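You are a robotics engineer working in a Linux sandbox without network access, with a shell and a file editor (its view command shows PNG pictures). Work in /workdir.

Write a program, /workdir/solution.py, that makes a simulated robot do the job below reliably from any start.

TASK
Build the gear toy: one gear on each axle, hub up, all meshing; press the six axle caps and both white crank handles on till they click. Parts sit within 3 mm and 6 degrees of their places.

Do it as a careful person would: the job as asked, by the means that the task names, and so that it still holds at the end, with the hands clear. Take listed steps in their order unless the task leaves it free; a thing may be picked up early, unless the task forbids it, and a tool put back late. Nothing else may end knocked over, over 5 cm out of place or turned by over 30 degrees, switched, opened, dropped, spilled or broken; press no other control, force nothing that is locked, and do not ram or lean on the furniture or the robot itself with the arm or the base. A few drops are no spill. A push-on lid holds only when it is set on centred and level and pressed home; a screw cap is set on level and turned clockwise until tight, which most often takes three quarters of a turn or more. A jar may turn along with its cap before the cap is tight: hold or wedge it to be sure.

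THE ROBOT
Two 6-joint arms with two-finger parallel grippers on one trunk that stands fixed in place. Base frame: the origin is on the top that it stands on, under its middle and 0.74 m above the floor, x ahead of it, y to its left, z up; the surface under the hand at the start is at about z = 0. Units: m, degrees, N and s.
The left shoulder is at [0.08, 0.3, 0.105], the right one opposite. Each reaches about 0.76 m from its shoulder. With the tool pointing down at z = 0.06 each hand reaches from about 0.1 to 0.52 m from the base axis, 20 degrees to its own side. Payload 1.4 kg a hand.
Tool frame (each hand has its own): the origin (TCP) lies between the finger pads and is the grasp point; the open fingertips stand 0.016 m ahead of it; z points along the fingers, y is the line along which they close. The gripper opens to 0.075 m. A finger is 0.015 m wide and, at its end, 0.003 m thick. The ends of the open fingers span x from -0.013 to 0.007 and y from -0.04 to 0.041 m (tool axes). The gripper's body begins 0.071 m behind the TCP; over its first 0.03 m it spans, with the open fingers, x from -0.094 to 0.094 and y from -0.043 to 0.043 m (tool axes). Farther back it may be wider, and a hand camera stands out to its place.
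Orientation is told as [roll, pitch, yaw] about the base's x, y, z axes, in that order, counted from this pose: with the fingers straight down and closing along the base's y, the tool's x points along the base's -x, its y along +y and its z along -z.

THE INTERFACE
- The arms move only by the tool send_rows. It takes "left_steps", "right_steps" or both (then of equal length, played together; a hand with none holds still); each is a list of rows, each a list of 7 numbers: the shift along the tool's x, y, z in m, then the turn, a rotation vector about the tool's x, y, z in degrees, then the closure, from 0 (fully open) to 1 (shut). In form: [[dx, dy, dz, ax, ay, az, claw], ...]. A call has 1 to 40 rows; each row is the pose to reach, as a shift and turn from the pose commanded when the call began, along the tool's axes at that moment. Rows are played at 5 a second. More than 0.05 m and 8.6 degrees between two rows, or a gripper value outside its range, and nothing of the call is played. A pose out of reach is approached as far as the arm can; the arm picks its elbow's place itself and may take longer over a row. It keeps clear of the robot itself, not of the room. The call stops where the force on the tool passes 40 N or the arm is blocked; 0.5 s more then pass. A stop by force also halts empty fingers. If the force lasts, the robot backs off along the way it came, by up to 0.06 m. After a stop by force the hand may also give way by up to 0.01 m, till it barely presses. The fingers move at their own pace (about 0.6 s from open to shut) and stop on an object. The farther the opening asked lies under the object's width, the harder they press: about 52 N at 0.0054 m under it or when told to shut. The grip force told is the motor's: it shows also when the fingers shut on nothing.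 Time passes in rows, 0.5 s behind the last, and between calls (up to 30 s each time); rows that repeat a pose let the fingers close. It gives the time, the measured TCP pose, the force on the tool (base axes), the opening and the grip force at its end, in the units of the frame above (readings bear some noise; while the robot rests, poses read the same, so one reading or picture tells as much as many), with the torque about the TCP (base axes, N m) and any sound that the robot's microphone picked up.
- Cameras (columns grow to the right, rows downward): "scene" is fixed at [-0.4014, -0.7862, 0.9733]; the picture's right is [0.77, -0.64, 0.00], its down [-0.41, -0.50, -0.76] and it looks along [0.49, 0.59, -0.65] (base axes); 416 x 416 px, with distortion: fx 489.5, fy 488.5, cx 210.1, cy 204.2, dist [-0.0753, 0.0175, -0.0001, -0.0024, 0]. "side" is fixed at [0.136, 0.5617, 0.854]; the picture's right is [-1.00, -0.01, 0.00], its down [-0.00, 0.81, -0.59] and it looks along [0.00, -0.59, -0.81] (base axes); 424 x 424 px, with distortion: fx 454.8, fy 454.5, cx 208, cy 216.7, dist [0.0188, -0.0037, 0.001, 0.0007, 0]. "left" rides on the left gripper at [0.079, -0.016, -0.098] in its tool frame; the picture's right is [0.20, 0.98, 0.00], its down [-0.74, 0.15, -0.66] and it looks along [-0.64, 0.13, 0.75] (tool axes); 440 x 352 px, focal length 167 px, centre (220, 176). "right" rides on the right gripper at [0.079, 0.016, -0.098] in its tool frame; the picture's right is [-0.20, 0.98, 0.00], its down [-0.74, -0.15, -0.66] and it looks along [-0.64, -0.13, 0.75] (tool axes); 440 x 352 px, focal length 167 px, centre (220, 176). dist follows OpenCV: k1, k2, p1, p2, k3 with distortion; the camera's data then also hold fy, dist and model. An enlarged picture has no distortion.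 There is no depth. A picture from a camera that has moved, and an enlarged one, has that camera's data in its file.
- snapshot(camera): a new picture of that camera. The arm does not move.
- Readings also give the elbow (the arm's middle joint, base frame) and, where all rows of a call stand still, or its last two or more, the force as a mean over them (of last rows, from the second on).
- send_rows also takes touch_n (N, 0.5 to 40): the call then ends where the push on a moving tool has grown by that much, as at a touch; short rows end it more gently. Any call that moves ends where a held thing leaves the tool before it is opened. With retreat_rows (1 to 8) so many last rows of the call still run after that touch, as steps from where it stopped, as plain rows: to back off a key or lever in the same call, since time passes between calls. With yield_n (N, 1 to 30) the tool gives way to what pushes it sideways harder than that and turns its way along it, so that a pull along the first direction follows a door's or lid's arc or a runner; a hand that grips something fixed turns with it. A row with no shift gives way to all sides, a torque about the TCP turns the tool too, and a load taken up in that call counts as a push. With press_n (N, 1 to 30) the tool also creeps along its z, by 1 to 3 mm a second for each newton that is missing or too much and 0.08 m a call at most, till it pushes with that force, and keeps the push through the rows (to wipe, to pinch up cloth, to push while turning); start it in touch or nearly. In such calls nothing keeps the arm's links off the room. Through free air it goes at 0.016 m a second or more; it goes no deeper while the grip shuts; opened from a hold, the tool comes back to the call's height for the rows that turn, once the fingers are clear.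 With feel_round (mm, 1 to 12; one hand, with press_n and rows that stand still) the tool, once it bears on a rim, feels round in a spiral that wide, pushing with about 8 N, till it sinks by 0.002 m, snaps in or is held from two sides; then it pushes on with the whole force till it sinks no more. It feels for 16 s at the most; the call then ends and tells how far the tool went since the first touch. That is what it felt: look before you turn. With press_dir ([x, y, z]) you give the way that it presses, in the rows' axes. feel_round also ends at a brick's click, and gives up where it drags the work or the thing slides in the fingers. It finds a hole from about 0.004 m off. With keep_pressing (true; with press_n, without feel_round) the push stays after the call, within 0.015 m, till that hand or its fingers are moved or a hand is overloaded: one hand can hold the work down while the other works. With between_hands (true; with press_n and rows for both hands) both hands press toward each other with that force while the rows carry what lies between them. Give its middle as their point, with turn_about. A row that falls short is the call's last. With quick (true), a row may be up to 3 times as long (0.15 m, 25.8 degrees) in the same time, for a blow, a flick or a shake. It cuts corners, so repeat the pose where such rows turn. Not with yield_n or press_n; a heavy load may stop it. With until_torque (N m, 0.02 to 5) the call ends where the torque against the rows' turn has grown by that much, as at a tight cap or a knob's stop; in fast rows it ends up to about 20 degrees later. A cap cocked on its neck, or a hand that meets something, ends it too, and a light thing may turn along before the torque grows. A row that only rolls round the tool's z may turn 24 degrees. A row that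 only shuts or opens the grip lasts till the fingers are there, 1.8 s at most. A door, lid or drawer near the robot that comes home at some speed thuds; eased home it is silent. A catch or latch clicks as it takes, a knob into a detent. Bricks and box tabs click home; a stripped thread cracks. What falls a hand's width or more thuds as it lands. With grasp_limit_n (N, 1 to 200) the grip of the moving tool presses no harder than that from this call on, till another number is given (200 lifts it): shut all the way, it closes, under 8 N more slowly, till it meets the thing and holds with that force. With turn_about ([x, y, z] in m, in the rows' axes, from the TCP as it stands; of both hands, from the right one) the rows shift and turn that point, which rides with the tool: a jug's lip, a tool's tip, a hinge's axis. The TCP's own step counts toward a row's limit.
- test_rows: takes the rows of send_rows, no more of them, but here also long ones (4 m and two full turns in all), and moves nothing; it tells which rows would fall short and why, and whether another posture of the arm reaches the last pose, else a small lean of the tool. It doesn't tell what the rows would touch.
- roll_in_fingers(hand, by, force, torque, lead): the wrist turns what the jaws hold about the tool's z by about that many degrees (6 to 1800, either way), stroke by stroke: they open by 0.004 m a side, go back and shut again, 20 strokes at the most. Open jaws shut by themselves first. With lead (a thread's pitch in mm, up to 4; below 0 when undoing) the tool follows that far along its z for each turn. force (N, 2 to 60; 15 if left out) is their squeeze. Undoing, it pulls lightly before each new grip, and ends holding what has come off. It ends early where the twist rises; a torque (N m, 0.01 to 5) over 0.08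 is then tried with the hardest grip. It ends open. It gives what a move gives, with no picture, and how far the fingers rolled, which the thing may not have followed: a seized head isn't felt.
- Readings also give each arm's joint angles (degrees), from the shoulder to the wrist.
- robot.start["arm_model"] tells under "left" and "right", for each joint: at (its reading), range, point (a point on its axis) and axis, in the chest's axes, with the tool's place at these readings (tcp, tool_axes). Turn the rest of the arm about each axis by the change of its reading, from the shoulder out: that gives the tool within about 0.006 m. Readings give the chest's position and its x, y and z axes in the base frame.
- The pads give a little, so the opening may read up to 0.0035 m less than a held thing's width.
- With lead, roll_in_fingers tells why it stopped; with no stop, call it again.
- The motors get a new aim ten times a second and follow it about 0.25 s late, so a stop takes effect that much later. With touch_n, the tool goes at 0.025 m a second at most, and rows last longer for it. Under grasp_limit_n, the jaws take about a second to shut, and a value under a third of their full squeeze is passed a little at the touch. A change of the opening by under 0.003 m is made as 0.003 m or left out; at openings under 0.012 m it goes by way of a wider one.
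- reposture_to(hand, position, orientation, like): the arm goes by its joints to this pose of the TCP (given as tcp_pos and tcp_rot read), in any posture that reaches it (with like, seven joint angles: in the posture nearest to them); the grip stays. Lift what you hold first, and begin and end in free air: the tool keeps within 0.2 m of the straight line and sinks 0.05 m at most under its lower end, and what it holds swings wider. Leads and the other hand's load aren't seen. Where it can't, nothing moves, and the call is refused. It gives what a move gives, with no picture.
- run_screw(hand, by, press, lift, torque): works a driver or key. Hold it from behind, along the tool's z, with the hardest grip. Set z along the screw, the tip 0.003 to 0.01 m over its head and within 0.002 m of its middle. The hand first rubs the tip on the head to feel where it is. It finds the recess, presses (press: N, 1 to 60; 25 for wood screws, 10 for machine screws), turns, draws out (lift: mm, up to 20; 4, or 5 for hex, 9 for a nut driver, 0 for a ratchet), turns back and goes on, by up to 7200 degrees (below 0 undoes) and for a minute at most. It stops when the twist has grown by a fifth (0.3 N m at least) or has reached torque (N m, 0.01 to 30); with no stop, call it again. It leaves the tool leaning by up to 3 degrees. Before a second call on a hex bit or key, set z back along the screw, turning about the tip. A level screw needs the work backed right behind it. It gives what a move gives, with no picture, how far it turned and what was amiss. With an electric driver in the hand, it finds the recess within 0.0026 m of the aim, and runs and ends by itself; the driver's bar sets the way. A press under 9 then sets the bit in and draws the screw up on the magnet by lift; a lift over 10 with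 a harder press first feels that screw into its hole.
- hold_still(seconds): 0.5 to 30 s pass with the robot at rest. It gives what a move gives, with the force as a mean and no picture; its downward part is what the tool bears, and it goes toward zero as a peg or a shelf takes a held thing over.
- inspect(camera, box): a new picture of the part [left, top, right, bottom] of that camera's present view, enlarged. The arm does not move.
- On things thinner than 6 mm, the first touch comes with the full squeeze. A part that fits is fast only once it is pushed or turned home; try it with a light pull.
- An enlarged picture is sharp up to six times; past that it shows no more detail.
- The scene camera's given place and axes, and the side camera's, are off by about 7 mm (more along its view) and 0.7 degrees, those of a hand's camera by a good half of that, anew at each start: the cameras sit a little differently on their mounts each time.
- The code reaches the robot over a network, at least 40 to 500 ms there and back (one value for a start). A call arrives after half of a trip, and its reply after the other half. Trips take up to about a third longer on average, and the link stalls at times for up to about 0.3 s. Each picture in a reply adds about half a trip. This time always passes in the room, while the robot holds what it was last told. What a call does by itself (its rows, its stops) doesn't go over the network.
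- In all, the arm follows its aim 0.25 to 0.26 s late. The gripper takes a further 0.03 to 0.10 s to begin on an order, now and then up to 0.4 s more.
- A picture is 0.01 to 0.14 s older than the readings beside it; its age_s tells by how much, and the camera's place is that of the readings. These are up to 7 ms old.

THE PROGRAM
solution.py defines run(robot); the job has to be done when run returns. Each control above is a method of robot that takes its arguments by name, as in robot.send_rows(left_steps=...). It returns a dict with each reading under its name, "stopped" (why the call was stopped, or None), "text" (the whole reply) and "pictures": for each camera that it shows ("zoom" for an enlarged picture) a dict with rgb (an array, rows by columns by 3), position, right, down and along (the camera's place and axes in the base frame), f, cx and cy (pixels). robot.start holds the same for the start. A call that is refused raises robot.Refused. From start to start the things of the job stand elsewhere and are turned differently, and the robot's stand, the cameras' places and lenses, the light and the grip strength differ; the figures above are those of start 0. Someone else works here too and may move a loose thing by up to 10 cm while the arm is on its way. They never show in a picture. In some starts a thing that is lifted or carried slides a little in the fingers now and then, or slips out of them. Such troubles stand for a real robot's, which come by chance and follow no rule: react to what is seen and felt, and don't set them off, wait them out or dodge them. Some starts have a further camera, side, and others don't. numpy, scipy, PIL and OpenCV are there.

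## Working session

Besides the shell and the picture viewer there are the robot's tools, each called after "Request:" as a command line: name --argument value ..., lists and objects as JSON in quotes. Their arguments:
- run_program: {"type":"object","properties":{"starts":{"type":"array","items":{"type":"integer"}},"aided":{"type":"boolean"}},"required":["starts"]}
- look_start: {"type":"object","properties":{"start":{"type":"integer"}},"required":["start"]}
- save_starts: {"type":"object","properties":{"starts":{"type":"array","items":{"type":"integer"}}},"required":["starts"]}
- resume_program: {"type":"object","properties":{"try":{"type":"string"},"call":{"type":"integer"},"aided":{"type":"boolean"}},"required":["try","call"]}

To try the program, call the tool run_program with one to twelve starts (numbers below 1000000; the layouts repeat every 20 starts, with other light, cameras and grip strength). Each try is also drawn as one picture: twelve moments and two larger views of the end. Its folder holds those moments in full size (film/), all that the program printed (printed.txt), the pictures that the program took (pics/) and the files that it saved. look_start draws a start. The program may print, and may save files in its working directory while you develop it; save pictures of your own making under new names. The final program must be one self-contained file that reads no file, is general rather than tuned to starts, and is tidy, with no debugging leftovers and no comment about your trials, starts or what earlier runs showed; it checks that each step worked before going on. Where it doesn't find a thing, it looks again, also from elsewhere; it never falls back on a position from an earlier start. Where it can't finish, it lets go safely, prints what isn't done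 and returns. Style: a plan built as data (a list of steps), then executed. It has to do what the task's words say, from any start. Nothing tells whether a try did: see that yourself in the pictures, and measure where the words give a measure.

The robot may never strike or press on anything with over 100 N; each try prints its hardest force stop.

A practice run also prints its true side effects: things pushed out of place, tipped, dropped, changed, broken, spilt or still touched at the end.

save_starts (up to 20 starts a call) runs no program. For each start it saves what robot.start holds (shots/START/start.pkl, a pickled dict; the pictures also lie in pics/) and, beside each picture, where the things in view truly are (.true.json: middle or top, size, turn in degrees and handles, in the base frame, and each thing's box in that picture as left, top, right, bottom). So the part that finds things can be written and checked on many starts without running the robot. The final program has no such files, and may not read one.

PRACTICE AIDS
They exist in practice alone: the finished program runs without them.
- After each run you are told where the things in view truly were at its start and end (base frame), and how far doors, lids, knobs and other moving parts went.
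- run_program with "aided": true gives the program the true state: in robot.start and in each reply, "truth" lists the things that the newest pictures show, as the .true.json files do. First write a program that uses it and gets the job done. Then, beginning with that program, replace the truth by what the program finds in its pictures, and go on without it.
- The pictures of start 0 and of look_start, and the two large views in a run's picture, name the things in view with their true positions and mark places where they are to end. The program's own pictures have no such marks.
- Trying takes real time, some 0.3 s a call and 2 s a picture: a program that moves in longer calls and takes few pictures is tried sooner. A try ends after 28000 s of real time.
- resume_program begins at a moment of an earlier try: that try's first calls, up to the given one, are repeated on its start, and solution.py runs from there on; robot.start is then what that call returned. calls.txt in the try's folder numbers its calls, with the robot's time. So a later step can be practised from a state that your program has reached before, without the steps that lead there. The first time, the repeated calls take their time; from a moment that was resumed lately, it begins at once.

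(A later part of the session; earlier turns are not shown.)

```bash
cd /workdir; cat src/d_vision.py src/e_kit.py
```

```text
# ---------------------------------------------------------------- fitting shapes to pictures

OPPONENT_COLOURS = np.array([[1 / 3, 1 / 3, 1 / 3], [0.7, -0.7, 0.0], [0.4, 0.4, -0.8]], np.float32)
DIRECTIONS = 8


@dataclass
class Colour:
    hue: float
    tolerance: float
    palest: float
    richest: float = 2.0

    def share_in(self, hsv):
        hue, saturation, value = np.moveaxis(hsv, -1, 0)
        inside = np.minimum(saturation - self.palest, self.richest - saturation)
        return (np.abs(wrapped(hue - self.hue, 360)) <= self.tolerance) * np.clip(inside / 0.08 + 0.5, 0, 1) * (value > 0.06)


class View:
    """A picture, and the place of its camera."""

    def __init__(self, picture, camera):
        self.rgb = np.asarray(picture["rgb"])
        self.f = float(picture["f"])
        self.centre = np.array([picture["cx"], picture["cy"]], float) - 0.5
        self.camera = camera
        self.size = np.array(self.rgb.shape[1::-1])
        self.covered = np.zeros(self.rgb.shape[:2], np.uint8)
        self.tones = cv2.GaussianBlur(self.rgb.astype(np.float32) @ OPPONENT_COLOURS.T, (0, 0), 0.7)
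        self.grain = 1.5 * float(np.median(np.linalg.norm(self.tones[::3, 2:] - self.tones[::3, :-2], axis=2))) / 2

    @property
    def eye(self):
        return self.camera[:3, 3]

    def project(self, points):
        local = apply(inverse(self.camera), points)
        depth = np.maximum(local[..., 2], 1e-3)
        return self.centre + self.f * local[..., :2] / depth[..., None], depth

    def rays(self, pixels):
        flat = (np.asarray(pixels, float) - self.centre) / self.f
        return unit(np.concatenate([flat, np.ones_like(flat[..., :1])], -1) @ self.camera[:3, :3].T)

    def on_plane(self, pixels, height):
        rays = self.rays(pixels)
        return self.eye + rays * ((height - self.eye[2]) / np.minimum(rays[..., 2], -1e-3))[..., None]

    def cover(self, hulls):
        """Marks the picture as hidden behind these convex bodies."""
        mask = np.zeros_like(self.covered)
        for corners in hulls:
            pixels = np.round(np.clip(self.project(corners)[0], -9000, 9000)).astype(np.int32)
            cv2.fillConvexPoly(mask, cv2.convexHull(pixels), 1)
        self.covered |= cv2.dilate(mask, np.ones((7, 7), np.uint8))

    def uncovered(self):
        view = copy.copy(self)
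        view.covered = np.zeros_like(self.covered)
        return view

    def shows(self, pixels, margin=2):
        inside = ((pixels >= margin) & (pixels <= self.size - 1 - margin)).all(-1)
        column, row = np.moveaxis(np.clip(np.round(pixels), 0, self.size - 1).astype(int), -1, 0)
        return inside & (self.covered[row, column] == 0)

    def sample(self, pixels):
        grid = pixels.reshape(-1, pixels.shape[-2], 2).astype(np.float32)
        values = cv2.remap(self.tones, grid, None, cv2.INTER_LINEAR, borderMode=cv2.BORDER_REPLICATE)
        return values.reshape(*pixels.shape[:-1], 3)

    def shows_colour(self, points, colour):
        """The share of these points at which the picture has the colour."""
        pixels = self.project(points)[0]
        column, row = np.round(pixels[self.shows(pixels)]).astype(int).T
        if not len(row):
            return 0.0
        rgb = cv2.blur(self.rgb, (3, 3))[None, row, column].astype(np.float32) / 255
        return colour.share_in(cv2.cvtColor(rgb, cv2.COLOR_RGB2HSV)).mean()

    def edges_across(self, pixels, normals, reach, keep=3):
        """The clearest edges on the line through each pixel: their offsets, and their clearness from 0 to 1."""
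        stride = max(1.0, reach / 12)
        offsets = np.arange(-np.ceil(reach / stride) - 2, np.ceil(reach / stride) + 3) * stride
        line = pixels[:, None] + normals[:, None] * offsets[:, None]
        aside = 1.3 * normals[:, None, ::-1] * [1, -1]
        left, right = self.sample(line - aside), self.sample(line + aside)
        tones = (left + right + self.sample(line)) / 3
        change = np.linalg.norm(tones[:, 2:] - tones[:, :-2], axis=2) / 2
        lengthwise = np.linalg.norm(left - right, axis=2)[:, 2:-2] / 2.6 * stride
        before, peak, after = change[:, :-2], change[:, 1:-1], change[:, 2:]
        floor = 1.3 * self.grain + 0.012 * tones[:, 2:-2, 0] + lengthwise
        clear = peak ** 2 / (peak ** 2 + floor ** 2) * ((peak > before) & (peak >= after))
        fine = 0.5 * (before - after) / np.minimum(before - 2 * peak + after, -1e-6)
        best = np.argsort(-clear * peak, axis=1)[:, :keep]
        found = np.take_along_axis(offsets[2:-2] + np.clip(fine, -0.5, 0.5) * stride, best, 1)
        peak = np.take_along_axis(peak, best, 1)
        return found, np.take_along_axis(clear, best, 1) * (peak / np.maximum(peak[:, :1], 1e-6)).clip(0, 1) ** 0.5


def edge_clearness(tones, grain):
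    """For each of a few directions, how clearly an edge runs across it near each pixel, from 0 to 1."""
    dx, dy = cv2.Sobel(tones, -1, 1, 0) / 8, cv2.Sobel(tones, -1, 0, 1) / 8
    maps = []
    for c, s, _ in level(np.arange(DIRECTIONS) * np.pi / DIRECTIONS).astype(np.float32):
        across, lengthwise = np.linalg.norm(c * dx + s * dy, axis=2), np.linalg.norm(c * dy - s * dx, axis=2)
        floor = grain + 0.015 * tones[..., 0] + 1.5 * lengthwise
        clear = across ** 2 / (across ** 2 + floor ** 2 + 1e-6) * (across > 0.75 * cv2.dilate(across, None))
        maps.append(cv2.GaussianBlur(cv2.dilate(clear, None), (0, 0), 0.8))
    return np.float32(maps)


class EdgeMap:
    """A square cut from a view at a given number of m to the pixel, for trying shapes at every place in it."""

    UNKNOWN = np.float32(0.4)

    def __init__(self, view, point, reach, resolution):
        middle, depth = view.project(point)
        scale = min(depth / view.f / resolution, 1.5)
        half = int(reach * view.f / depth * scale) + 2
        warp, size = np.c_[np.eye(2) * scale, half - middle * scale], (2 * half + 1, 2 * half + 1)
        rgb = cv2.GaussianBlur(view.rgb, (0, 0), max(0.45 / scale - 0.3, 0.01))
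        cx, cy = warp @ [*view.centre, 1] + 0.5
        rgb = cv2.warpAffine(rgb, warp, size, borderMode=cv2.BORDER_REPLICATE)
        self.view = View(dict(rgb=rgb, f=view.f * scale, cx=cx, cy=cy), view.camera)
        self.view.covered = cv2.warpAffine(view.covered, warp, size, flags=cv2.INTER_NEAREST, borderValue=1)
        self.maps = np.where(self.view.covered, self.UNKNOWN, edge_clearness(self.view.tones, view.grain * min(scale, 1)))

    def best_shift(self, shape, T, error, others=()):
        """How well the shape matches at its best place within the error, and the shift there in pixels."""
        seen = trace(shape, T, self.view, others)
        reach = int(error * self.view.f / self.view.project(T[:3, 3])[1]) + 1
        padded = np.pad(self.maps, ((0, 0), (reach, reach), (reach, reach)), constant_values=self.UNKNOWN)
        windows = np.lib.stride_tricks.sliding_window_view(padded, (2 * reach + 1, 2 * reach + 1), (1, 2))
        direction = np.round(np.arctan2(*seen.normals.T[::-1]) * DIRECTIONS / np.pi).astype(int) % DIRECTIONS
        column, row = np.round(seen.pixels).astype(int).T
        scores = np.tensordot(seen.weights.astype(np.float32), windows[direction, row, column] - 0.45, 1)
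        return float(scores.max()), np.array(np.unravel_index(scores.argmax(), scores.shape))[::-1] - reach


@dataclass
class Trace:
    """The visible edges of a shape in one view."""
    index: np.ndarray
    points: np.ndarray
    pixels: np.ndarray
    normals: np.ndarray
    weights: np.ndarray


def trace(shape, T, view, others=()):
    eye = apply(inverse(T), view.eye)
    points, tangents, lengths, weights = shape.contours(eye)
    index = np.flatnonzero(weights > 0)
    pixels, depth = view.project(apply(T, points[index]))
    index = index[view.shows(pixels) & (depth > 0.02)]
    index = index[~shape.hides(points[index], eye, -0.2 * MM)]
    for other, place in others:
        into = inverse(place)
        index = index[~other.hides(apply(into @ T, points[index]), apply(into, view.eye), 0.4 * MM)]
    pixels = view.project(apply(T, points[index]))[0]
    along = view.project(apply(T, points[index] + tangents[index] * lengths[index, None]))[0] - pixels
    spacing = np.linalg.norm(along, axis=1)
    return Trace(index, points[index], pixels, unit(along)[:, ::-1] * [1, -1], weights[index] * np.minimum(spacing / 3, 1))


@dataclass
class Fit:
    """A pose found in pictures. support is the number of edge samples that agree, share their part of all."""
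    pose: np.ndarray
    support: float = 0.0
    share: float = 0.0
    information: np.ndarray = field(default_factory=lambda: np.zeros((6, 6)))

    @property
    def position(self):
        return self.pose[:3, 3]

    @property
    def axis(self):
        return self.pose[:3, 2]


def spread(shift, turn, axes=np.eye(3)):
    """The information of a guess that is off by about so many mm and degrees, along and about the axes."""
    weights = 1 / np.r_[np.broadcast_to(shift, 3) * MM, np.broadcast_to(turn, 3) * DEG] ** 2
    both = np.kron(np.eye(2), axes)
    return both * weights @ both.T


def fit(shape, guess, views, doubt, reaches=(12, 6, 3), others=(), anchor=None):
    """Moves a shape until its edges lie on those of the pictures, held by doubt toward the anchor."""
    T, anchor = guess, guess if anchor is None else anchor
    result = Fit(T)
    for reach in reaches:
        matches = []
        for view in views:
            seen = trace(shape, T, view, others)
            if len(seen.index):
                matches.append((view, seen, *view.edges_across(seen.pixels, seen.normals, reach)))
        if not matches:
            return Fit(T)
        for slack in reach * np.array([0.8, 0.55, 0.4, 0.3]):
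            information, pull, support, total = np.zeros((6, 6)), np.zeros(6), 0.0, 0.0
            for view, seen, offsets, clear in matches:
                world = apply(T, seen.points)
                pixels, depth = view.project(world)
                misses = offsets - ((pixels - seen.pixels) * seen.normals).sum(1)[:, None]
                trust = clear * np.exp(-0.5 * (misses / slack) ** 2)
                pick = np.arange(len(world)), trust.argmax(1)
                weights = trust[pick] * seen.weights
                lens = np.c_[view.f * seen.normals, -((pixels - view.centre) * seen.normals).sum(1)]
                gradient = lens @ view.camera[:3, :3].T / depth[:, None]
                J = np.c_[gradient, np.cross(world - T[:3, 3], gradient)]
                information += J.T @ (J * weights[:, None]) / slack ** 2
                pull += J.T @ (weights * misses[pick]) / slack ** 2
                support, total = support + weights.sum(), total + seen.weights.sum()
            step = np.linalg.solve(information + doubt, pull + doubt @ difference(anchor, T))
            T = nudged(T, step)
            result = Fit(T, support, support / max(total, 1e-9), information)
    return result


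class Plan:
    """A view redrawn as seen from above, as if all it shows lay at one height."""

    STEP = 1.2 * MM

    def __init__(self, view, height, low, high):
        x, y = np.meshgrid(*(np.arange(a, b, self.STEP) for a, b in zip(low, high)), indexing="ij")
        self.points = np.stack([x, y, np.full_like(x, height)], -1)
        pixels, depth = view.project(self.points)
        steepness = (view.eye[2] - height) / np.linalg.norm(view.eye - self.points, axis=2)
        self.shown = view.shows(pixels) & (depth > 0.03) & (steepness > 0.35)
        smooth = cv2.GaussianBlur(view.rgb.astype(np.float32) / 255, (0, 0), 0.8)
        self.rgb = cv2.remap(smooth, pixels.astype(np.float32), None, cv2.INTER_LINEAR, borderMode=cv2.BORDER_REPLICATE)
        self.grain = view.grain
        self.hsv = cv2.cvtColor(self.rgb, cv2.COLOR_RGB2HSV)

    def mean(self, values, inner, outer):
        """The mean over a ring around each point; what is not shown counts half as nought."""
        reach = int(outer / self.STEP) + 1
        radius = np.hypot(*np.mgrid[-reach:reach + 1, -reach:reach + 1]) * self.STEP
        ring = ((radius >= inner) & (radius <= outer)).astype(np.float32)
        total, shown = (cv2.filter2D(np.float32(v), -1, ring / ring.sum()) for v in (values * self.shown, self.shown))
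        return total / (0.5 + 0.5 * shown)

    def roundness(self, radius):
        """How much of a circle around each point runs along edges."""
        maps = edge_clearness(255 * self.rgb @ OPPONENT_COLOURS.T, 0.7 * self.grain) * self.shown
        shifts = np.round(level(np.arange(2 * DIRECTIONS) * np.pi / DIRECTIONS) * radius / self.STEP).astype(int)
        return np.mean([np.roll(maps[k % DIRECTIONS], (dy, dx), (0, 1)) for k, (dx, dy, _) in enumerate(shifts)], axis=0)

    def peaks(self, score, least, apart, count):
        """The places of the highest scores."""
        score, found = score * self.shown, []
        while len(found) < count and score.max() > least:
            found.append(self.points[np.unravel_index(score.argmax(), score.shape)])
            score = score * (np.linalg.norm(self.points - found[-1], axis=2) > apart)
        return found


# ---------------------------------------------------------------- the kit and the gripper (sizes in mm)

def slab_shape(size, profile, step):
    return Shape().sweep(*closed_outline(rounded_rectangle(*size), step), profile)


MAT_SIZE = (312, 766, 0.5)
MAT_TOP = 9 * MM
MAT_SHAPE = slab_shape(MAT_SIZE, [(-1, -9, 0), (0, -9, 0.7), (0, 0, 0.7), (-1, 0, 0)], 4)

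# The toy's base has its origin in the middle of the board's top.
BOARD_SIZE = (324, 136, 26)
BOARD_LEVEL = 30 * MM
BASE_SHAPE = slab_shape(BOARD_SIZE, [(-9, -20, 0), (-3.9, -19.6, 0), (0, -15.7, 0), (0, -3.9, 0), (-1.2, -1.2, 0),
                                     (-3.9, 0, 0), (-9, 0, 0)], 3)
AXLES = np.array([(117.42, -15.79, 0), (73.67, 5.49, 0), (26.39, -17.62, 0),
                  (-26.10, 3.60, 0), (-63.19, -12.92, 0), (-109.65, 11.77, 0)]) * MM
WASHER_TOP, AXLE_RADIUS, AXLE_TOP = 1.1, 3.93, 35.9
AXLE_SHAPE = Shape().lathe([(0, 0, 0), (7.9, 0, 1), (7.9, WASHER_TOP, 0), (AXLE_RADIUS, WASHER_TOP, 0), (AXLE_RADIUS, 26.9, 0),
                            (2.97, 29.3, 0), (2.97, 34.25, 0), (1.9, AXLE_TOP, 0.5), (0, AXLE_TOP, 0)], count=24)
BRASS = Colour(40, 12, 0.56)

DISC_TOP, HUB_RADIUS, HUB_TOP = 11.5, 9.5, 25.75
HUB_PROFILE = [(HUB_RADIUS + 1, DISC_TOP, 0), (HUB_RADIUS, DISC_TOP, 0.2), (HUB_RADIUS, HUB_TOP - 0.35, 0),
               (HUB_RADIUS - 0.35, HUB_TOP, 0.7), (4.27, HUB_TOP, 1), (4.27, 20, 0)]
HUB_SHAPE = Shape().lathe(HUB_PROFILE)
PIN_AT, PIN_RADIUS, PIN_TOP = (21.75, 0), 2.67, 21.7
PIN_PROFILE = [(3.7, DISC_TOP, 0), (PIN_RADIUS, DISC_TOP, 1), (PIN_RADIUS, 19.8, 0), (1.86, PIN_TOP, 0.7), (0, PIN_TOP, 0)]
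PIN_SHAPE = Shape().lathe(PIN_PROFILE, PIN_AT, 16)
CAP_SEAT, HANDLE_SEAT = 27.5, 12.0


@dataclass(eq=False)
class Kind:
    """A kind of part. Its origin is the middle of its underside, where its hole begins; z is its axis."""
    name: str
    colour: Colour
    shape: Shape
    bodies: list  # cylinders (x, y, radius, bottom, top) that enclose it
    width: float  # between the fingers
    grip: tuple  # the best height for the pads, the lowest for the fingertips, and how far these pass the axis
    travel: float  # from the top of its axle or pin down to its seat
    teeth: int = 0
    crank: bool = False

    def __post_init__(self):
        self.bodies, self.grip = np.array(self.bodies, float) * MM, np.array(self.grip) * MM
        self.width, self.travel = self.width * MM, self.travel * MM
        self.radius, self.height = self.bodies[:, 2].max(), self.bodies[:, 4].max()
        self.size = np.hypot(2 * self.radius, self.height)
        ring = level(np.arange(24) * np.pi / 12)
        self.outline = np.vstack([ring * r + [x, y, z] for x, y, r, *ends in self.bodies for z in ends])

    def middle(self, T):
        return apply(T, Z * self.height / 2)


def gear_kind(name, teeth, colour, crank=False):
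    pitch = 2 * teeth
    root, tip = pitch - 5.1, pitch + 3.25
    flank = [(root, 2.25), (pitch - 1.2, 2.42), (pitch + 1.1, 2.1), (tip, 0.83)]
    tooth = np.array([(r, -w, 0) for r, w in flank] + [(r, w, 0) for r, w in flank[::-1]])
    turns = [rot(Z * 2 * np.pi * k / teeth) for k in range(teeth)]
    corners = np.vstack([tooth @ R.T for R in turns])[:, :2]
    shape = Shape().sweep(*closed_outline(corners, 2.4), [(-1, 0, 0), (0, 0, 0), (0, DISC_TOP, 0.6), (-1, DISC_TOP, 0)])
    shape.solid(root, 0, DISC_TOP).lathe([(4.27, 6, 0), (4.27, 0, 1), (5, 0, 0)]).lathe(HUB_PROFILE)
    for R, (inward, width) in itertools.product(turns, [(3.7, 2.1), (1.1, 2.1), (-1.3, 1.5)]):
        shape.solid(width, 0, DISC_TOP, R[:2, 0] * (pitch - inward))
    bodies = [(0, 0, tip, 0, DISC_TOP), (0, 0, HUB_RADIUS, DISC_TOP, HUB_TOP)]
    if crank:
        shape.lathe(PIN_PROFILE, PIN_AT, 16)
        bodies.append((*PIN_AT, PIN_RADIUS, DISC_TOP, PIN_TOP))
    return Kind(name, colour, shape, bodies, 2 * HUB_RADIUS, (18, DISC_TOP + 1.5, 5), AXLE_TOP - WASHER_TOP, teeth, crank)


GEARS = [gear_kind("red gear", 18, Colour(3, 11, 0.4), True), gear_kind("green gear", 16, Colour(125, 35, 0.25), True),
         gear_kind("purple gear", 14, Colour(273, 30, 0.22)), gear_kind("blue gear", 12, Colour(217, 25, 0.3)),
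         gear_kind("orange gear", 10, Colour(22, 11, 0.55)), gear_kind("yellow gear", 8, Colour(45, 11, 0.55))]
CAP = Kind("axle cap", Colour(36, 18, 0.15, 0.62),
           Shape().lathe([(3.1, 6, 0), (3.1, 0.8, 0.8), (3.9, 0, 0.2), (9.3, 0, 0.3), (9.58, 0.3, 0.6), (9.58, 8.2, 0.5),
                          (8.0, 12.2, 0.5), (4, 14, 0), (0, 14.2, 0)], count=48),
           [(0, 0, 9.6, 0, 8.2), (0, 0, 7.5, 8.2, 13.5)], 19.2, (4.1, 0.3, 5), AXLE_TOP - CAP_SEAT)
HANDLE = Kind("crank handle", Colour(0, 180, -1, 0.24),
              Shape().lathe([(2.8, 6, 0), (2.8, 0.8, 0.8), (3.85, 0, 0.4), (5.8, 0, 0.7), (6.2, 0.44, 0), (6.29, 10, 0.3),
                             (7.22, 39.45, 0), (4.02, 43.8, 0.5), (0, 43.8, 0)], count=32),
              [(0, 0, 6.3, 0, 16), (0, 0, 7.0, 16, 43)], 14.0, (30, 20, 2.5), PIN_TOP - HANDLE_SEAT)


def gear_train():
    """The order of the gears along the axles in which each pair's pitch circles best match their spacing."""
    spacings = np.linalg.norm(np.diff(AXLES, axis=0), axis=1) / MM
    return min(itertools.permutations(GEARS),
               key=lambda train: sum(abs(2 * (a.teeth + b.teeth) - s) for a, b, s in zip(train, train[1:], spacings)))


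TRAIN = gear_train()

# One finger in the tool's axes, y counted outward from its pad: rings of corners from the tip to the root.
FINGER_RINGS = np.array([[(5.22, 0, 14.23), (5.22, 2.83, 14.23), (-7.1, 2.83, 13.96), (-7.1, 0, 13.96)],
                         [(5.58, 0, -13.13), (5.58, 7.55, -13.13), (-26.8, 7.55, -13.13), (-26.8, 0, -13.13)],
                         [(5.75, 0, -50.37), (5.75, 23.04, -50.37), (-54, 23.04, -50.37), (-54, 0, -50.37)],
                         [(6, 0, -72), (6, 23.5, -72), (-70, 23.5, -72), (-70, 0, -72)]])
FINGERTIP = np.array([-1, 0, 14.2]) * MM
FINGERTIP_HALF_WIDTH = 6.2 * MM
GRIPPER_BODY = np.array(list(itertools.product((-94, 12), (-52, 52), (-62, -150)))) * MM
OPEN = 75 * MM


def finger_rings(gap):
    """Both fingers' rings at this opening, in m."""
    return np.array([(FINGER_RINGS * MM + Y * gap / 2) * [1, side, 1] for side in (-1, 1)])


def finger_pieces(gap):
    return [rings[k:k + 2].reshape(-1, 3) for rings in finger_rings(gap) for k in range(3)]


def fingers_shape(gap, eye):
    """The fingers' edges that stand out against the background from this eye."""
    shape = Shape()
    for tip, middle, root, _ in finger_rings(gap) / MM:
        shape.wire(tip[0], tip[1], 3).wire(tip[1], middle[1], 16).wire(middle[1], root[1], 16)
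        if (tip[0, 1] - eye[1] / MM) * np.sign(tip[1, 1]) > 8:
            shape.wire(tip[0], tip[3], 8).wire(tip[3], (middle[3] + root[3]) / 2, 24)
    return shape


def gripper_points(gap):
    """Points all over the gripper and its camera, in the tool's axes."""
    points = []
    for rings, (k, rows) in itertools.product(finger_rings(gap), enumerate((9, 6, 2))):
        for a, b, c, d in np.linspace(rings[k], rings[k + 1], rows, endpoint=False):
            points += [np.linspace(a, d, 5 + k), np.linspace(b, c, 5 + k)]
    plate = itertools.product(np.linspace(-94, 6, 8), np.linspace(-50, 50, 8), (-71, -90))
    camera = itertools.product((65, 79, 93), (-30, -15, 0, 15, 30), (-84, -112))
    motor = [30 * ring + [-44, 0, z] for ring in level(np.arange(8) * np.pi / 4) for z in (-120, -155, -190)]
    stalk = np.linspace((0, 0, -110), (65, 0, -110), 5)
    return np.vstack(points + [np.array([*plate, *camera, *motor, *stalk]) * MM])
```

```bash
cd /workdir; cat src/f_arm.py src/g_find.py
```

```text
# ---------------------------------------------------------------- one arm

class Trouble(Exception):
    """A step did not go as planned."""


def camera_pose(picture):
    u, _, vt = np.linalg.svd(np.array([picture["right"], picture["down"], picture["along"]], float).T)
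    return pose(u @ vt, picture["position"])


class Arm:
    """An arm with its camera. Poses are those of the tool as it truly stands, by the calibration.

    The joints are springs with friction: a joint's command has to lead its goal by its slack, the
    way it moves, and by more where it is to press.
    """

    ROW_SHIFT, ROW_TURN = 0.045, 8 * DEG
    STIFFNESS = np.array([80, 80, 80, 10, 10, 10])
    SLACK = np.array([0.22, 0.55, 0.45, 0.3, 0.35, 0.42]) * DEG
    RUN_UP = np.array([0.8, 2.4, 1.8, 1.6, 1.2, 1.5]) * DEG
    # How far the joints' zeros, the foot's pose and the tool's pose may differ from the readings.
    ERROR_SPREAD = np.r_[np.array([0.5, 0.7, 0.7, 2.5, 2, 2.5]) * DEG, np.array([10, 6, 3]) * MM,
                         np.array([0.7, 0.7, 0.5]) * DEG, np.full(3, 0.7 * MM), np.full(3, 0.5 * DEG)]

    def __init__(self, robot, name):
        self.robot, self.name = robot, name
        self.linkage = Linkage(robot.start["arm_model"][name], np.array(robot.start["chest position"]))
        self.side = np.sign(self.linkage.foot[1])
        self.set_errors(np.zeros(18))
        self.claw, self.clicks = 0.0, 0
        self.load = None  # the part in the fingers, with its pose in the tool's frame
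        self.shunned = []  # grasps that did not work
        self.take_reading(robot.start)
        self.goal, self.command, self.bias, self.adrift = self.q, self.q, np.zeros(6), True
        picture = robot.start["pictures"][name]
        self.mount = self.listed_mount = inverse(self.linkage.forward(self.q)) @ camera_pose(picture)
        self.lens = View(picture, self.mount)

    # -- where the tool is

    def set_errors(self, errors):
        self.zeros = errors[:6]
        self.stand = shifted(turned(np.eye(4), rot(errors[9:12]), self.linkage.foot), errors[6:9])
        self.flange = nudged(np.eye(4), errors[12:])

    def place(self, q):
        return self.stand @ self.linkage.forward(q + self.zeros) @ self.flange

    def joints(self, T):
        return self.linkage.solve(inverse(self.stand) @ T @ inverse(self.flange)) - self.zeros

    @property
    def tool(self):
        return self.place(self.q)

    def take_reading(self, reply):
        roll, pitch, yaw = np.array(reply[f"{self.name}_tcp_rot"]) * DEG
        R = rot(Z * yaw) @ rot(Y * pitch) @ rot(X * roll) @ TOOL_DOWN
        self.q = self.linkage.solve(pose(R, reply[f"{self.name}_tcp_pos"]))
        self.gap = reply[f"{self.name}_finger_gap"]
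        self.clicks += "click" in reply["text"]
        self.reply = reply  #dev

    def aimed(self, point, tilt, spin=0.0, at=(0, 0, 0)):
        """The pose that has the tool's point `at` on the point, the fingers tilted away from the shoulder."""
        R = rot(Z * (heading(point - self.linkage.foot) + spin)) @ rot(-Y * tilt) @ TOOL_DOWN
        return pose(R, point - R @ np.array(at, float))

    def around_shoulder(self, inward, radius, height):
        """The point so many degrees toward the other arm from straight ahead of this one."""
        return self.linkage.foot * [1, 1, 0] + radius * level(-self.side * inward * DEG) + Z * height

    # -- pictures

    def look(self, at=None, zoom=1.0):
        """A picture, enlarged around a point."""
        size = self.lens.size
        self.lens.camera = self.tool @ self.mount
        middle = size / 2 if at is None else self.lens.project(at)[0] + 0.5
        half = size / 2 / zoom
        middle = np.clip(middle, half, size - half)
        box = [float(v) for v in (*(middle - half), *(middle + half))]
        picture = self.robot.inspect(camera=self.name, box=box)["pictures"]["zoom"]
        self.q = self.linkage.solve(camera_pose(picture) @ inverse(self.listed_mount))
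        view = View(picture, self.tool @ self.mount)
        carried = np.split(self.load.outline, len(self.load.kind.bodies)) if self.load else []
        view.cover([apply(self.tool, piece) for piece in finger_pieces(self.gap) + [GRIPPER_BODY] + carried])
        return view

    def look_closely(self, point, radius):
        """A picture that is just filled by a ball around the point."""
        self.lens.camera = self.tool @ self.mount
        pixels = self.lens.project(point + radius * np.vstack([np.eye(3), -np.eye(3)]) @ self.lens.camera[:3, :3].T)[0]
        return self.look(point, float(np.clip((self.lens.size / np.ptp(pixels, axis=0)).min(), 1, 6)))

    def find_mount(self):
        """Measures how the camera sits on the gripper, from the fingers in its pictures."""
        self.listed_mount = inverse(self.linkage.forward(self.q)) @ camera_pose(
            self.robot.snapshot(camera=self.name)["pictures"][self.name])
        views = [self.look().uncovered(), self.look(self.tool[:3, 3], 2.5).uncovered()]
        for view in views:
            view.camera = self.listed_mount
        shape, doubt = fingers_shape(self.gap, self.listed_mount[:3, 3]), spread(3, 0.4)
        guesses = [pose(p=shift * 4 * MM) for shift in np.vstack([0 * X, np.eye(3), -np.eye(3)])]
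        fits = [fit(shape, guess, views[:1], doubt, (14, 10, 7, 4), anchor=np.eye(4)) for guess in guesses]
        best = fit(shape, max(fits, key=lambda f: f.support).pose, views, doubt, (6, 4, 3, 2), anchor=np.eye(4))
        self.mount = inverse(best.pose) @ self.listed_mount
        return best.share > 0.5

    # -- moves

    def rows(self, commands):
        origin = inverse(self.linkage.forward(self.command))
        steps = [origin @ self.linkage.forward(q) for q in commands]
        return {f"{self.name}_steps": [[*map(float, (*T[:3, 3], *rot_vector(T[:3, :3]) / DEG)), self.claw] for T in steps]}

    def allows(self, commands):
        """Whether the robot would play these commands in full."""
        picks = np.unique(np.linspace(0, len(commands) - 1, 40).round().astype(int))
        reply = self.robot.test_rows(**self.rows([commands[k] for k in picks]))
        note("  test", reply["text"][:300].replace("\n", " | "), level=2) if "fall short" in reply["text"] else 0  #dev
        return f"{self.name} hand would fall short" not in reply

    def play(self, commands):
        """Commands these joint angles, one a row."""
        for first in range(0, len(commands), 40):
            reply = self.robot.send_rows(**self.rows(commands[first:first + 40]))
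            self.take_reading(reply)
            if reply["stopped"] or "out of reach" in reply["text"]:
                self.goal, self.command, self.adrift = self.q, self.q, True
                note("STOP", reply["stopped"], reply["text"][-250:])  #dev
                raise Trouble(f"the {self.name} arm was stopped")
            self.command = commands[:first + 40][-1]

    def through(self, *stations, pace=1.0):
        """Commands that lead through these joint angles, within the limits of a row."""
        commands = [self.command]
        for station in stations:
            count, excess = 0, 2
            while excess > 1:
                count = max(count + 1, int(count * excess))
                path = np.linspace(commands[-1], station, count + 1)
                poses = [self.linkage.forward(q) for q in path]
                steps = np.array([difference(a, b) for a, b in zip(poses[1:], poses)]).reshape(-1, 2, 3)
                excess = (np.linalg.norm(steps, axis=2) / [self.ROW_SHIFT, self.ROW_TURN]).max() / pace
            commands += list(path[1:])
        return commands[1:]

    def move(self, *goals, pace=1.0):
        """Goes roughly through these joint angles."""
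        stations = [goal + self.bias for goal in goals]
        self.play(self.through(*stations, stations[-1], pace=pace))
        self.goal = goals[-1]

    def anchor(self):
        """Tells the robot the commanded pose outright, where it is not known exactly. Needs free air."""
        if self.adrift:
            T = self.linkage.forward(self.goal)
            R = T[:3, :3] @ TOOL_DOWN
            angles = np.array([np.arctan2(R[2, 1], R[2, 2]), -np.arcsin(R[2, 0]), heading(R[:, 0])]) / DEG
            self.take_reading(self.robot.reposture_to(hand=self.name, position=T[:3, 3].tolist(), orientation=angles.tolist()))
            self.command, self.bias, self.adrift = self.goal, np.zeros(6), False

    def settle(self, T, point=FINGERTIP, tolerance=0.6 * MM, tries=4):
        """Brings a point of the tool to where the pose has it. The joints arrive the way they turn to go on down."""
        self.goal = self.joints(T)
        way = np.where(self.joints(shifted(T, -Z * 5 * MM)) - self.goal < -0.02 * DEG, -1, 1)
        for attempt in range(tries):
            end = self.goal + self.bias + way * self.SLACK
            self.play(self.through(*[end - way * self.RUN_UP * share for share in (1, 1, 0.5, 0.2, 0.05, 0, 0)], pace=0.5))
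            miss = apply(self.tool, point) - apply(T, point)
            note("  settle", miss / MM, (self.q - self.goal) / DEG, level=2)  #dev
            if np.linalg.norm(miss * [1, 1, 0.4]) < tolerance:
                break
            self.bias = np.clip(self.bias + (self.goal - self.q) * (0.5 if attempt else 0.8), -2 * DEG, 2 * DEG)

    def glide(self, T, step=2 * MM):
        """Moves the tool along a straight line, by so much a row."""
        start, lead = self.place(self.goal), self.command - self.goal
        run, goal = difference(T, start), self.joints(T)
        count = int(np.ceil(max(np.linalg.norm(run[:3]) / step, np.linalg.norm(run[3:]) * 0.06 / step, 1)))
        moving = np.abs(goal - self.goal) > 0.08 * DEG
        lead = np.where(moving & ((lead - self.bias) * (goal - self.goal) < 0), self.bias + np.sign(goal - self.goal) * self.SLACK, lead)
        commands = [self.joints(nudged(start, run * k / count)) + lead for k in range(1, count + 1)]
        self.play(self.through(*commands, commands[-1]))
        self.goal = goal

    def shortfall(self):
        """How far above its goal the fingertips have stayed."""
        return (apply(self.tool, FINGERTIP) - apply(self.place(self.goal), FINGERTIP))[2]

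    def relax(self):
        """Makes the place where the tool is its goal, so that it no longer presses."""
        self.goal = self.q
        self.play(self.through(self.goal + self.bias, self.goal + self.bias, pace=0.25))

    def push(self, force, point):
        """Presses with this force at a point of the tool, without turning the tool."""
        J = self.linkage.jacobian(self.goal, apply(self.linkage.forward(self.goal), point))[:3]
        give = J.T @ force / self.STIFFNESS
        end = self.goal + self.bias + give + np.clip(give, -self.SLACK, self.SLACK)
        self.play(self.through(end, end, pace=0.2))

    def set_gap(self, *gaps):
        """Moves the fingers through these openings and waits for them."""
        claws = [float(np.clip(1 - gap / OPEN, 0, 1)) for gap in gaps]
        rows = [[0.0] * 6 + [claw] for claw in claws + claws[-1:]]
        self.claw = claws[-1]
        self.take_reading(self.robot.send_rows(**{f"{self.name}_steps": rows}))


# ---------------------------------------------------------------- finding things in pictures

BENCH_LOW, BENCH_HIGH = (-0.06, -0.68), (0.76, 0.68)


def bench_plan(view, height):
    """The view from above, cut down to the part of the bench that it shows."""
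    border = np.array(list(itertools.product(*(np.linspace(0, side, 5) for side in view.size))))
    seen = view.on_plane(border, height)[:, :2]
    low, high = np.maximum(seen.min(0), BENCH_LOW), np.minimum(seen.max(0), BENCH_HIGH)
    return Plan(view, height, low, np.maximum(high, low + 0.02))


def base_guesses(marks):
    """Poses of the base that put axles on the most marks. A mark is a point and the axles it may belong to."""
    guesses = []
    for (a, firsts), (b, seconds) in itertools.permutations(marks, 2):
        for i, j in itertools.product(firsts, seconds):
            scale = np.linalg.norm((b - a)[:2]) / max(np.linalg.norm(AXLES[j] - AXLES[i]), 1e-9)
            if i < j and 0.7 < scale < 1.4:
                R = rot(Z * (heading(b - a) - heading(AXLES[j] - AXLES[i])))
                places = a + scale * (AXLES - AXLES[i]) @ R.T
                misses = [np.linalg.norm((places[list(mine)] - p)[:, :2], axis=1).min() for p, mine in marks]
                middle = (a + b) / 2 - R @ (AXLES[i] + AXLES[j]) / 2
                guesses.append((np.exp(-(np.array(misses) / 0.012) ** 2).sum(), pose(R, [*middle[:2], BOARD_LEVEL])))
    distinct = []
    for _, T in sorted(guesses, key=lambda guess: -guess[0]):
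        if len(distinct) < 12 and all(np.abs(apply(T, AXLES) - apply(other, AXLES)).max() > 0.02 for other in distinct):
            distinct.append(T)
    return distinct


def brass_places(view):
    plan = bench_plan(view, BOARD_LEVEL + 6 * MM)
    brass = BRASS.share_in(plan.hsv)
    return plan.peaks(plan.mean(brass, 0, 7 * MM) - plan.mean(brass, 11 * MM, 17 * MM), 0.2, 0.028, 10)


def likely_places(kind, plan):
    """Where the middle of such a part may be."""
    colour = kind.colour.share_in(plan.hsv)
    if kind.teeth:
        score = plan.mean(colour, 0, 0.7 * kind.radius) - plan.mean(colour, 1.25 * kind.radius, 1.6 * kind.radius)
        return plan.peaks(plan.mean(score, 0, 0.4 * kind.radius), 0.4, 1.5 * kind.radius, 3)
    if kind is HANDLE:
        return plan.peaks(plan.mean(colour, 0, 20 * MM) - 1.5 * plan.mean(colour, 32 * MM, 42 * MM), 0.12, 0.025, 5)
    return plan.peaks(plan.roundness(kind.radius - 0.5 * MM) * (plan.mean(colour, 0, 7 * MM) > 0.6), 0.4, 0.014, 8)


def resting_turns(kind):
    """The ways in which such a part may lie."""
    if kind.teeth:
        leanings = [np.eye(3)] + [rot(level(azimuth) * 17 * DEG) for azimuth in np.arange(8) * np.pi / 4]
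        return [R @ rot(Z * 2 * np.pi * k / 5 / kind.teeth) for R in leanings for k in range(5)]
    tilts = {0: 1, 75: 24, 89: 24, 104: 24} if kind is HANDLE else {0: 1, 20: 6, 40: 10, 90: 14, 113: 14, 160: 6, 180: 1}
    return [rot(Z * 2 * np.pi * k / count) @ rot(Y * tilt * DEG) for tilt, count in tilts.items() for k in range(count)]


def merit(found):
    """Edges that agree count for a fit, edges that the picture lacks against it."""
    return found.support * (1 - 0.4 / max(found.share, 0.01))


def reaches_for(view, point, error):
    """Search widths in pixels that narrow down from an error in m."""
    widest = np.clip(error * view.f / np.linalg.norm(point - view.eye), 4, 40)
    return np.geomspace(widest, 3, 2 + int(np.log(widest / 3) / 0.5))


def recognise(kind, view, point, error, others=(), turns=None, tries=4):
    """The best pose for such a part with its middle within the error of the point."""
    resolution, doubt = kind.size / 65, spread((8, 8, 6), 15)
    edges = EdgeMap(view, point, 0.7 * kind.size + error, resolution)
    across = rot_between(Z, unit(view.eye - point))
    trials = []
    for R in resting_turns(kind) if turns is None else turns:
        T = pose(R, point - R[:, 2] * kind.height / 2)
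        score, shift = edges.best_shift(kind.shape, T, error, others)
        ray = edges.view.rays(edges.view.project(point)[0] + shift)
        normal = Z if ray[2] < -0.4 else across[:, 2]
        trials.append((score, shifted(T, view.eye + ray * ((point - view.eye) @ normal) / (ray @ normal) - point)))
    reaches = reaches_for(view, point, 3.5 * resolution)
    fits = [fit(kind.shape, T, [view], doubt, reaches, others) for _, T in sorted(trials, key=lambda t: -t[0])[:tries]]
    best = max(fits, key=merit).pose
    best = with_pin_found(kind, best, view, others) if kind.crank else best
    return fit(kind.shape, best, [view], doubt, (6, 4, 3), others)


def with_pin_found(kind, T, view, others=()):
    """The gear's pose, turned by whole teeth if the picture shows its crank pin elsewhere."""
    def evidence(k):
        place = T @ pose(rot(Z * 2 * np.pi * k / kind.teeth))
        seen = trace(PIN_SHAPE, place, view, [(HUB_SHAPE, place), *others])
        if not len(seen.index):
            return 0.0
        offsets, clear = view.edges_across(seen.pixels, seen.normals, 3)
        brass = view.shows_colour(apply(place, [(*PIN_AT, z) for z in (15, 17, 19, 21)] * np.full(3, MM)), BRASS)
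        return ((clear * np.exp(-0.5 * (offsets / 1.5) ** 2)).max(1) - 0.45 + 0.3 * brass) @ seen.weights

    return T @ pose(rot(Z * 2 * np.pi * max(range(kind.teeth), key=evidence) / kind.teeth))


def is_convincing(kind, found, view, least=0.5):
    core = kind.middle(found.pose) + 0.5 * (apply(found.pose, kind.outline) - kind.middle(found.pose))
    return found.share > least and found.support > 12 and view.shows_colour(core, kind.colour) > 0.5


def find_mat(views):
    """The mat's pose: first where a darker rectangle of its size fits best, then by its edges."""
    total, count = 0, 0
    for view in views:
        plan = Plan(view, MAT_TOP, BENCH_LOW, BENCH_HIGH)
        shade = cv2.GaussianBlur(np.log(plan.hsv[..., 2] + 0.03), (0, 0), 1.5)
        shown = cv2.erode(np.uint8(plan.shown), None, iterations=4)
        total, count = total + np.clip(np.gradient(shade), -0.04, 0.04) * shown, count + shown
    slopes = np.float32(total / np.maximum(count, 1))
    points, normals, _ = closed_outline(rounded_rectangle(*MAT_SIZE), 3)
    trials = []
    for R in (rot(Z * yaw) for yaw in np.arange(-12, 13, 1.5) * DEG):
        cells = np.round(points @ R[:2, :2].T * MM / Plan.STEP).astype(int)
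        reach = np.abs(cells).max(0)
        score = 0
        for slope, weights in zip(slopes, (normals @ R[:2, :2].T).T):
            kernel = np.zeros(2 * reach + 1, np.float32)
            kernel[tuple((cells + reach).T)] = weights
            score = score + cv2.filter2D(slope, -1, kernel, borderType=cv2.BORDER_CONSTANT)
        trials.append((score.max(), pose(R, plan.points[np.unravel_index(score.argmax(), score.shape)])))
    return fit(MAT_SHAPE, max(trials, key=lambda trial: trial[0])[1], views, spread((5, 5, 1), (0.2, 0.2, 1)), (8, 5, 3))
```

```bash
cd /workdir; cat src/h_bench.py src/i_plan.py
```

```text
# ---------------------------------------------------------------- what is where

@dataclass(frozen=True)
class Step:
    """A part of this kind is to sit on this axle, or on the crank pin of this axle's gear."""
    kind: Kind
    axle: int

    def __str__(self):
        return f"{self.kind.name} at axle {self.axle + 1}"


@dataclass(eq=False)
class Part:
    kind: Kind
    pose: np.ndarray

    @property
    def middle(self):
        return self.kind.middle(self.pose)

    @property
    def outline(self):
        return apply(self.pose, self.kind.outline)

    def prisms(self):
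        return [(self.pose @ pose(p=(x, y, 0)), 0, 0, *sizes) for x, y, *sizes in self.kind.bodies]


def slab(T, size):
    """The prism that reaches down from a rounded rectangle."""
    length, width, radius = np.array(size) * MM
    return T, length / 2 - radius, width / 2 - radius, radius, -1, 0


class Solids:
    """Prisms with rounded corners: (pose, half length, half width, radius, bottom, top)."""

    def __init__(self, prisms):
        self.prisms = prisms
        self.frames = np.float32([inverse(prism[0])[:3] for prism in prisms])
        self.sizes = np.float32([prism[1:] for prism in prisms]).T[..., None]
        self.tops = np.array([prism[0][2, 3] + prism[5] for prism in prisms])

    def distances(self, points):
        """From each prism to each point; negative inside."""
        x, y, z = np.moveaxis(self.frames @ np.float32(np.c_[points, np.ones(len(points))].T), 1, 0)
        half_x, half_y, radius, bottom, top = self.sizes

        def corner(a, b):
            return np.sqrt(np.maximum(a, 0) ** 2 + np.maximum(b, 0) ** 2) + np.minimum(np.maximum(a, b), 0)

        return corner(corner(np.abs(x) - half_x, np.abs(y) - half_y) - radius, np.maximum(bottom - z, z - top))

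    def near(self, point, reach):
        return Solids([prism for prism, distance in zip(self.prisms, self.distances([point])[:, 0]) if distance < reach])


class Bench:
    """The toy, the mat and the loose parts, as last seen."""

    POLE_RADIUS, SHOULDER_RADIUS = 0.055, 0.055

    def __init__(self, arms):
        self.arms = arms
        self.base = self.mat = None
        self.loose = []
        self.mounted = {}  # each finished step, and its part's pose on the base

    # -- the toy

    def toy_shape(self):
        shape = Shape().add(BASE_SHAPE, np.zeros(3))
        for axle in AXLES:
            shape.add(AXLE_SHAPE, axle)
        for step, T in self.mounted.items():
            if step.kind.teeth:
                shape.add(HUB_SHAPE, T[:3, 3]).solid(step.kind.radius / MM, 0, WASHER_TOP + DISC_TOP, T[:2, 3] / MM)
            else:
                shape.add(step.kind.shape, T[:3, 3])
        return shape

    def neighbours(self, axle):
        return [step for step in self.mounted if step.kind.teeth and abs(step.axle - axle) == 1]

    def seat(self, step):
        """The pose in which the step's part belongs. A gear has its teeth in the gaps of its neighbour."""
        axle = AXLES[step.axle]
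        if step.kind is CAP:
            return self.base @ pose(p=axle + Z * CAP_SEAT * MM)
        if step.kind is HANDLE:
            return self.base @ self.mounted[Step(TRAIN[step.axle], step.axle)] @ pose(p=np.r_[PIN_AT, HANDLE_SEAT] * MM)
        yaw = 0.0
        for other in self.neighbours(step.axle):
            line = heading(axle - AXLES[other.axle])
            phase = (heading(self.mounted[other][:3, 0]) - line) * other.kind.teeth
            yaw = line + np.pi + (np.pi - wrapped(phase)) / step.kind.teeth
        return self.base @ pose(rot(Z * yaw), axle + Z * WASHER_TOP * MM)

    def mounted_parts(self):
        return [Part(step.kind, self.base @ T) for step, T in self.mounted.items()]

    # -- what is in the way

    def floors(self):
        """The table, the mat and the board."""
        slabs = [(np.eye(4), (4000, 4000, 0)), (self.mat, MAT_SIZE), (self.base, BOARD_SIZE)]
        return [slab(T, size) for T, size in slabs if T is not None]

    def obstacles(self, without=None):
        prisms = self.floors() + [(np.eye(4), 0, 0, self.POLE_RADIUS, 0, 1)]
        prisms += [(pose(p=arm.linkage.foot), 0, 0, self.SHOULDER_RADIUS, -1, 0.09) for arm in self.arms]
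        if self.base is not None:
            prisms += [(self.base @ pose(p=axle), 0, 0, AXLE_RADIUS * MM, 0, AXLE_TOP * MM) for axle in AXLES]
        for part in self.loose + self.mounted_parts():
            prisms += part.prisms() if part is not without else []
        return prisms

    def screens(self, point, without=None):
        """What may hide a thing at the point."""
        parts = [part for part in self.loose if part is not without and np.linalg.norm(part.middle - point) < 0.1]
        return [(part.kind.shape, part.pose) for part in parts] + [(self.toy_shape(), self.base)]

    def resting(self, part):
        """The part, moved up or down till it touches what it lies on."""
        floors, lifts = Solids(self.floors()), np.arange(-6, 6.1, 0.25) * MM
        outline = part.outline
        free = [lift for lift in lifts if floors.distances(outline + Z * lift).min() > -0.3 * MM]
        lift = free[0] if free and free[0] > lifts[0] else 0.0
        return Part(part.kind, shifted(part.pose, Z * lift))

    def surface_point(self, view, point, height):
        """Where the line of sight to a point comes within this height of a surface."""
        ray = unit(point - view.eye)
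        line = view.eye + ray * ((np.arange(45, -1, -1) * MM + height - view.eye[2]) / min(ray[2], -0.1))[:, None]
        discs = [part.prisms()[0] for part in self.mounted_parts() if part.kind.teeth]
        return line[np.argmax(Solids(self.floors() + discs).distances(line - Z * height).min(0) < 0.5 * MM)]


# ---------------------------------------------------------------- choosing grasps and routes

RELAY_COST = 4.0
OPENINGS = ((8 * MM, 0.0), (4.5 * MM, 1.0))  # the play between the open fingers and the part, and its cost


@dataclass
class Grasp:
    cost: float = np.inf
    arm: Arm = None
    tool: np.ndarray = None
    gap: float = OPEN


@functools.cache
def gripper_model(gap):
    """Points of the gripper, and the room that each needs: the more, the farther it is from the fingertips."""
    points = gripper_points(gap)
    return points, 0.05 * np.maximum(np.linalg.norm(points - FINGERTIP, axis=1) - 0.025, 0)


@functools.cache
def holds_for(kind):
    """Tool poses in the part's frame that differ by more than a turn under which the part looks the same."""
    best, lowest, passing = kind.grip
    phases = np.linspace(0, 2 * np.pi / kind.teeth, 36 // kind.teeth, endpoint=False) if kind.teeth else [0.0]
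    holds = []
    for tilt in (np.arange(-30, 50, 7.5) if kind.teeth else np.arange(-180, 180, 7.5)) * DEG:
        R = rot(-Y * tilt) @ TOOL_DOWN
        height = max(best, lowest + passing * np.cos(tilt) + FINGERTIP_HALF_WIDTH * abs(np.sin(tilt)))
        holds += list(axis_turns(phases) @ pose(R, Z * height - R @ (FINGERTIP - Z * passing)))
    return holds


@functools.cache
def spins_for(kind):
    return axis_turns(np.linspace(0, 2 * np.pi, kind.teeth or 36, endpoint=False))


def squared(kind, T):
    """The same pose of a round part, with its y axis level."""
    if kind.teeth:
        return T
    across = unit(np.cross(Z, T[:3, 2])) if abs(T[2, 2]) < 0.99 else unit(np.cross(T[:3, 2], X))
    return pose(np.c_[np.cross(across, T[:3, 2]), across, T[:3, 2]], T[:3, 3])


def posture_costs(arm, tools, rise):
    """How awkward these tool poses are for the arm, which also has to hover above them."""
    q = arm.joints(tools)
    margin = np.minimum(arm.linkage.margin(q), arm.linkage.margin(arm.joints(shifted(tools, Z * rise))))
    tilt = np.arctan2(-tools[:, 2, 0], -tools[:, 2, 2])
    costs = (np.exp(-np.maximum(margin, 0) / (6 * DEG)) * 2 + ((tilt - 5 * DEG) / (30 * DEG)) ** 2
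             + (q[:, 4] / (50 * DEG)) ** 2 + (q[:, 5] / (120 * DEG)) ** 2)
    for T in arm.shunned:
        alike = np.einsum("nij,ij->n", tools[:, :3, :3], T[:3, :3]) > 1 + 2 * np.cos(14 * DEG)
        costs += 8 * alike * (np.linalg.norm(tools[:, :3, 3] - T[:3, 3], axis=1) < 0.025)
    wrist = (tools[:, :3, 3] - 0.17 * tools[:, :3, 2] - 0.044 * tools[:, :3, 0])[:, None, :2]
    links = wrist + (arm.linkage.foot[:2] - wrist) * np.linspace(0, 0.8, 9)[:, None]
    clear = np.linalg.norm(links, axis=2).min(1) > Bench.POLE_RADIUS + 0.045
    return np.where((margin > 3 * DEG) & clear & (tools[:, 2, 2] < -0.4), costs, np.inf)


class Site:
    """A pose of a part at which it is to be taken or left, with what stands around it."""

    def __init__(self, part, obstacles, weight=0.7):
        self.kind, self.pose, self.weight = part.kind, squared(part.kind, part.pose), weight
        self.solids = Solids(obstacles).near(part.middle, 0.22)
        self.beside = self.solids.tops > part.outline[:, 2].min() + 2.5 * MM
        self.rise = 0.045 if part.kind.teeth else 0.025

    def crowding(self, tool, gap):
        points, room = gripper_model(gap)
        clearances = (self.solids.distances(apply(tool, points)) - room).min(1)
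        if clearances.min() < -0.8 * MM:
            return np.inf
        return 2 * (np.maximum(1 - clearances[self.beside] / (3 * MM), 0) ** 2).sum()

    def grasp(self, arm, hold, near=None, spare=0.0):
        """The best grasp with this hold, if possible near some joint angles. It may end so much too high."""
        tools = self.pose @ spins_for(self.kind) @ hold
        costs, best = self.weight * posture_costs(arm, tools, self.rise), Grasp()
        if near is not None:
            costs += np.minimum(np.abs(arm.joints(tools) - near).max(1) / (10 * DEG), 1.5)
        for k, (play, extra) in itertools.product(np.argsort(costs)[:14], OPENINGS):
            if costs[k] + extra + 0.25 < best.cost:
                cost = costs[k] + extra + self.crowding(shifted(tools[k], Z * spare), self.kind.width + play)
                best = Grasp(cost, arm, tools[k], self.kind.width + play) if cost < best.cost else best
        return best

    def costs(self, arms, wanted=True):
        """For each arm and hold, the cost of its best grasp."""
        choices = list(itertools.product(arms, holds_for(self.kind)))
        return np.array([self.grasp(*choice).cost if needed else np.inf
                         for choice, needed in zip(choices, np.broadcast_to(wanted, len(choices)))])


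def pick_site(bench, part):
    part_at_rest = bench.resting(part)
    return Site(part_at_rest, bench.obstacles(without=part) + part_at_rest.prisms())


def seat_site(bench, step, part=None):
    return Site(Part(step.kind, bench.seat(step)), bench.obstacles(without=part), weight=1.5)


def free_spots(bench, part, count=7):
    """Roomy places on the mat or the table, far apart."""
    radius = part.kind.size / 2
    grid = np.array(list(itertools.product(np.arange(0.12, 0.55, 0.012), np.arange(-0.3, 0.3, 0.012), [0.0])))
    solids = Solids(bench.obstacles(without=part))
    to_mat = solids.distances(grid)[1]
    grid[to_mat < 0, 2] = MAT_TOP
    room = solids.distances(grid + Z * 5 * MM)[2:].min(0)
    edge = np.abs(Solids([(*bench.floors()[1][:4], -1, 1)]).distances(grid)[0])
    score = np.minimum(np.minimum(room - radius, 0.05), 3 * (edge - radius)) - 0.03 * np.hypot(grid[:, 0] - 0.3, grid[:, 1])
    score[(room < radius + 8 * MM) | (edge < radius + 3 * MM)] = -np.inf
    spots = []
    while len(spots) < count and np.isfinite(score.max()):
        spots.append(grid[score.argmax()])
        score[np.linalg.norm(grid - spots[-1], axis=1) < 0.09] = -np.inf
    return spots


def layovers(bench, part):
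    """Ways to put a part down for a new grasp: the site where it is let go, and the one where it comes to lie."""
    kind, obstacles = part.kind, bench.obstacles(without=part)
    tilts = [(0, 0)]
    if part.pose[2, 2] < 0.5:
        tilts += {HANDLE: [(89, 89)], CAP: [(32, 0), (110, 110)]}.get(kind, [])

    def site(spot, tilt, azimuth):
        R = rot(Z * azimuth) @ rot(Y * tilt * DEG)
        origin = spot - R[:, 2] * [1, 1, 0] * kind.height / 2 - Z * (kind.outline @ R[2]).min()
        there = Part(kind, pose(R, origin))
        return Site(there, obstacles + (there.prisms()[:1] if kind.teeth else []))

    found = []
    for spot, (left_at, lies_at) in itertools.product(free_spots(bench, part), tilts):
        for azimuth in np.linspace(0, 2 * np.pi, 8 if left_at else 1, endpoint=False):
            left = site(spot, left_at, azimuth)
            found.append((left, left if left_at == lies_at else site(spot, lies_at, 0.0)))
    return found


@dataclass
class Route:
    """How a part is taken, and where it is put down on its way, if anywhere."""
    cost: float
    part: Part
    arm: Arm
    hold: np.ndarray
    layover: Site = None


def best_route(bench, parts, step):
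    """The cheapest way to get one of these parts to the step's seat."""
    choices = list(itertools.product(bench.arms, holds_for(step.kind)))
    seating = seat_site(bench, step).costs(bench.arms)
    picking = {part: pick_site(bench, part).costs(bench.arms) for part in parts}

    def route(part, leaving, extra=0.0, layover=None):
        costs = picking[part] + leaving + extra
        return Route(costs.min(), part, *choices[costs.argmin()], layover)

    best = min((route(part, seating) for part in parts), key=lambda r: r.cost)
    part = min(parts, key=lambda p: picking[p].min() - 3 * p.pose[2, 2])
    if best.cost > RELAY_COST + picking[part].min() + seating.min() + 1.5:
        stops = layovers(bench, part)
        tables = {site: site.costs(bench.arms) for site in set(itertools.chain(*stops))}
        leaving, taking = (np.array([tables[stop[k]] for stop in stops]) for k in range(2))
        remaining = (taking + seating).min(1)
        for _ in range(2):
            onward = (leaving + remaining[:, None]).min(0) + RELAY_COST
            remaining = np.minimum(remaining, (taking + onward).min(1))
        best = min([best] + [route(part, costs, RELAY_COST + rest, stop[0])
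                             for stop, costs, rest in zip(stops, leaving, remaining)], key=lambda r: r.cost)
    if not np.isfinite(best.cost):
        raise Trouble(f"no grasp gets the {step.kind.name} to its place")
    return best
```

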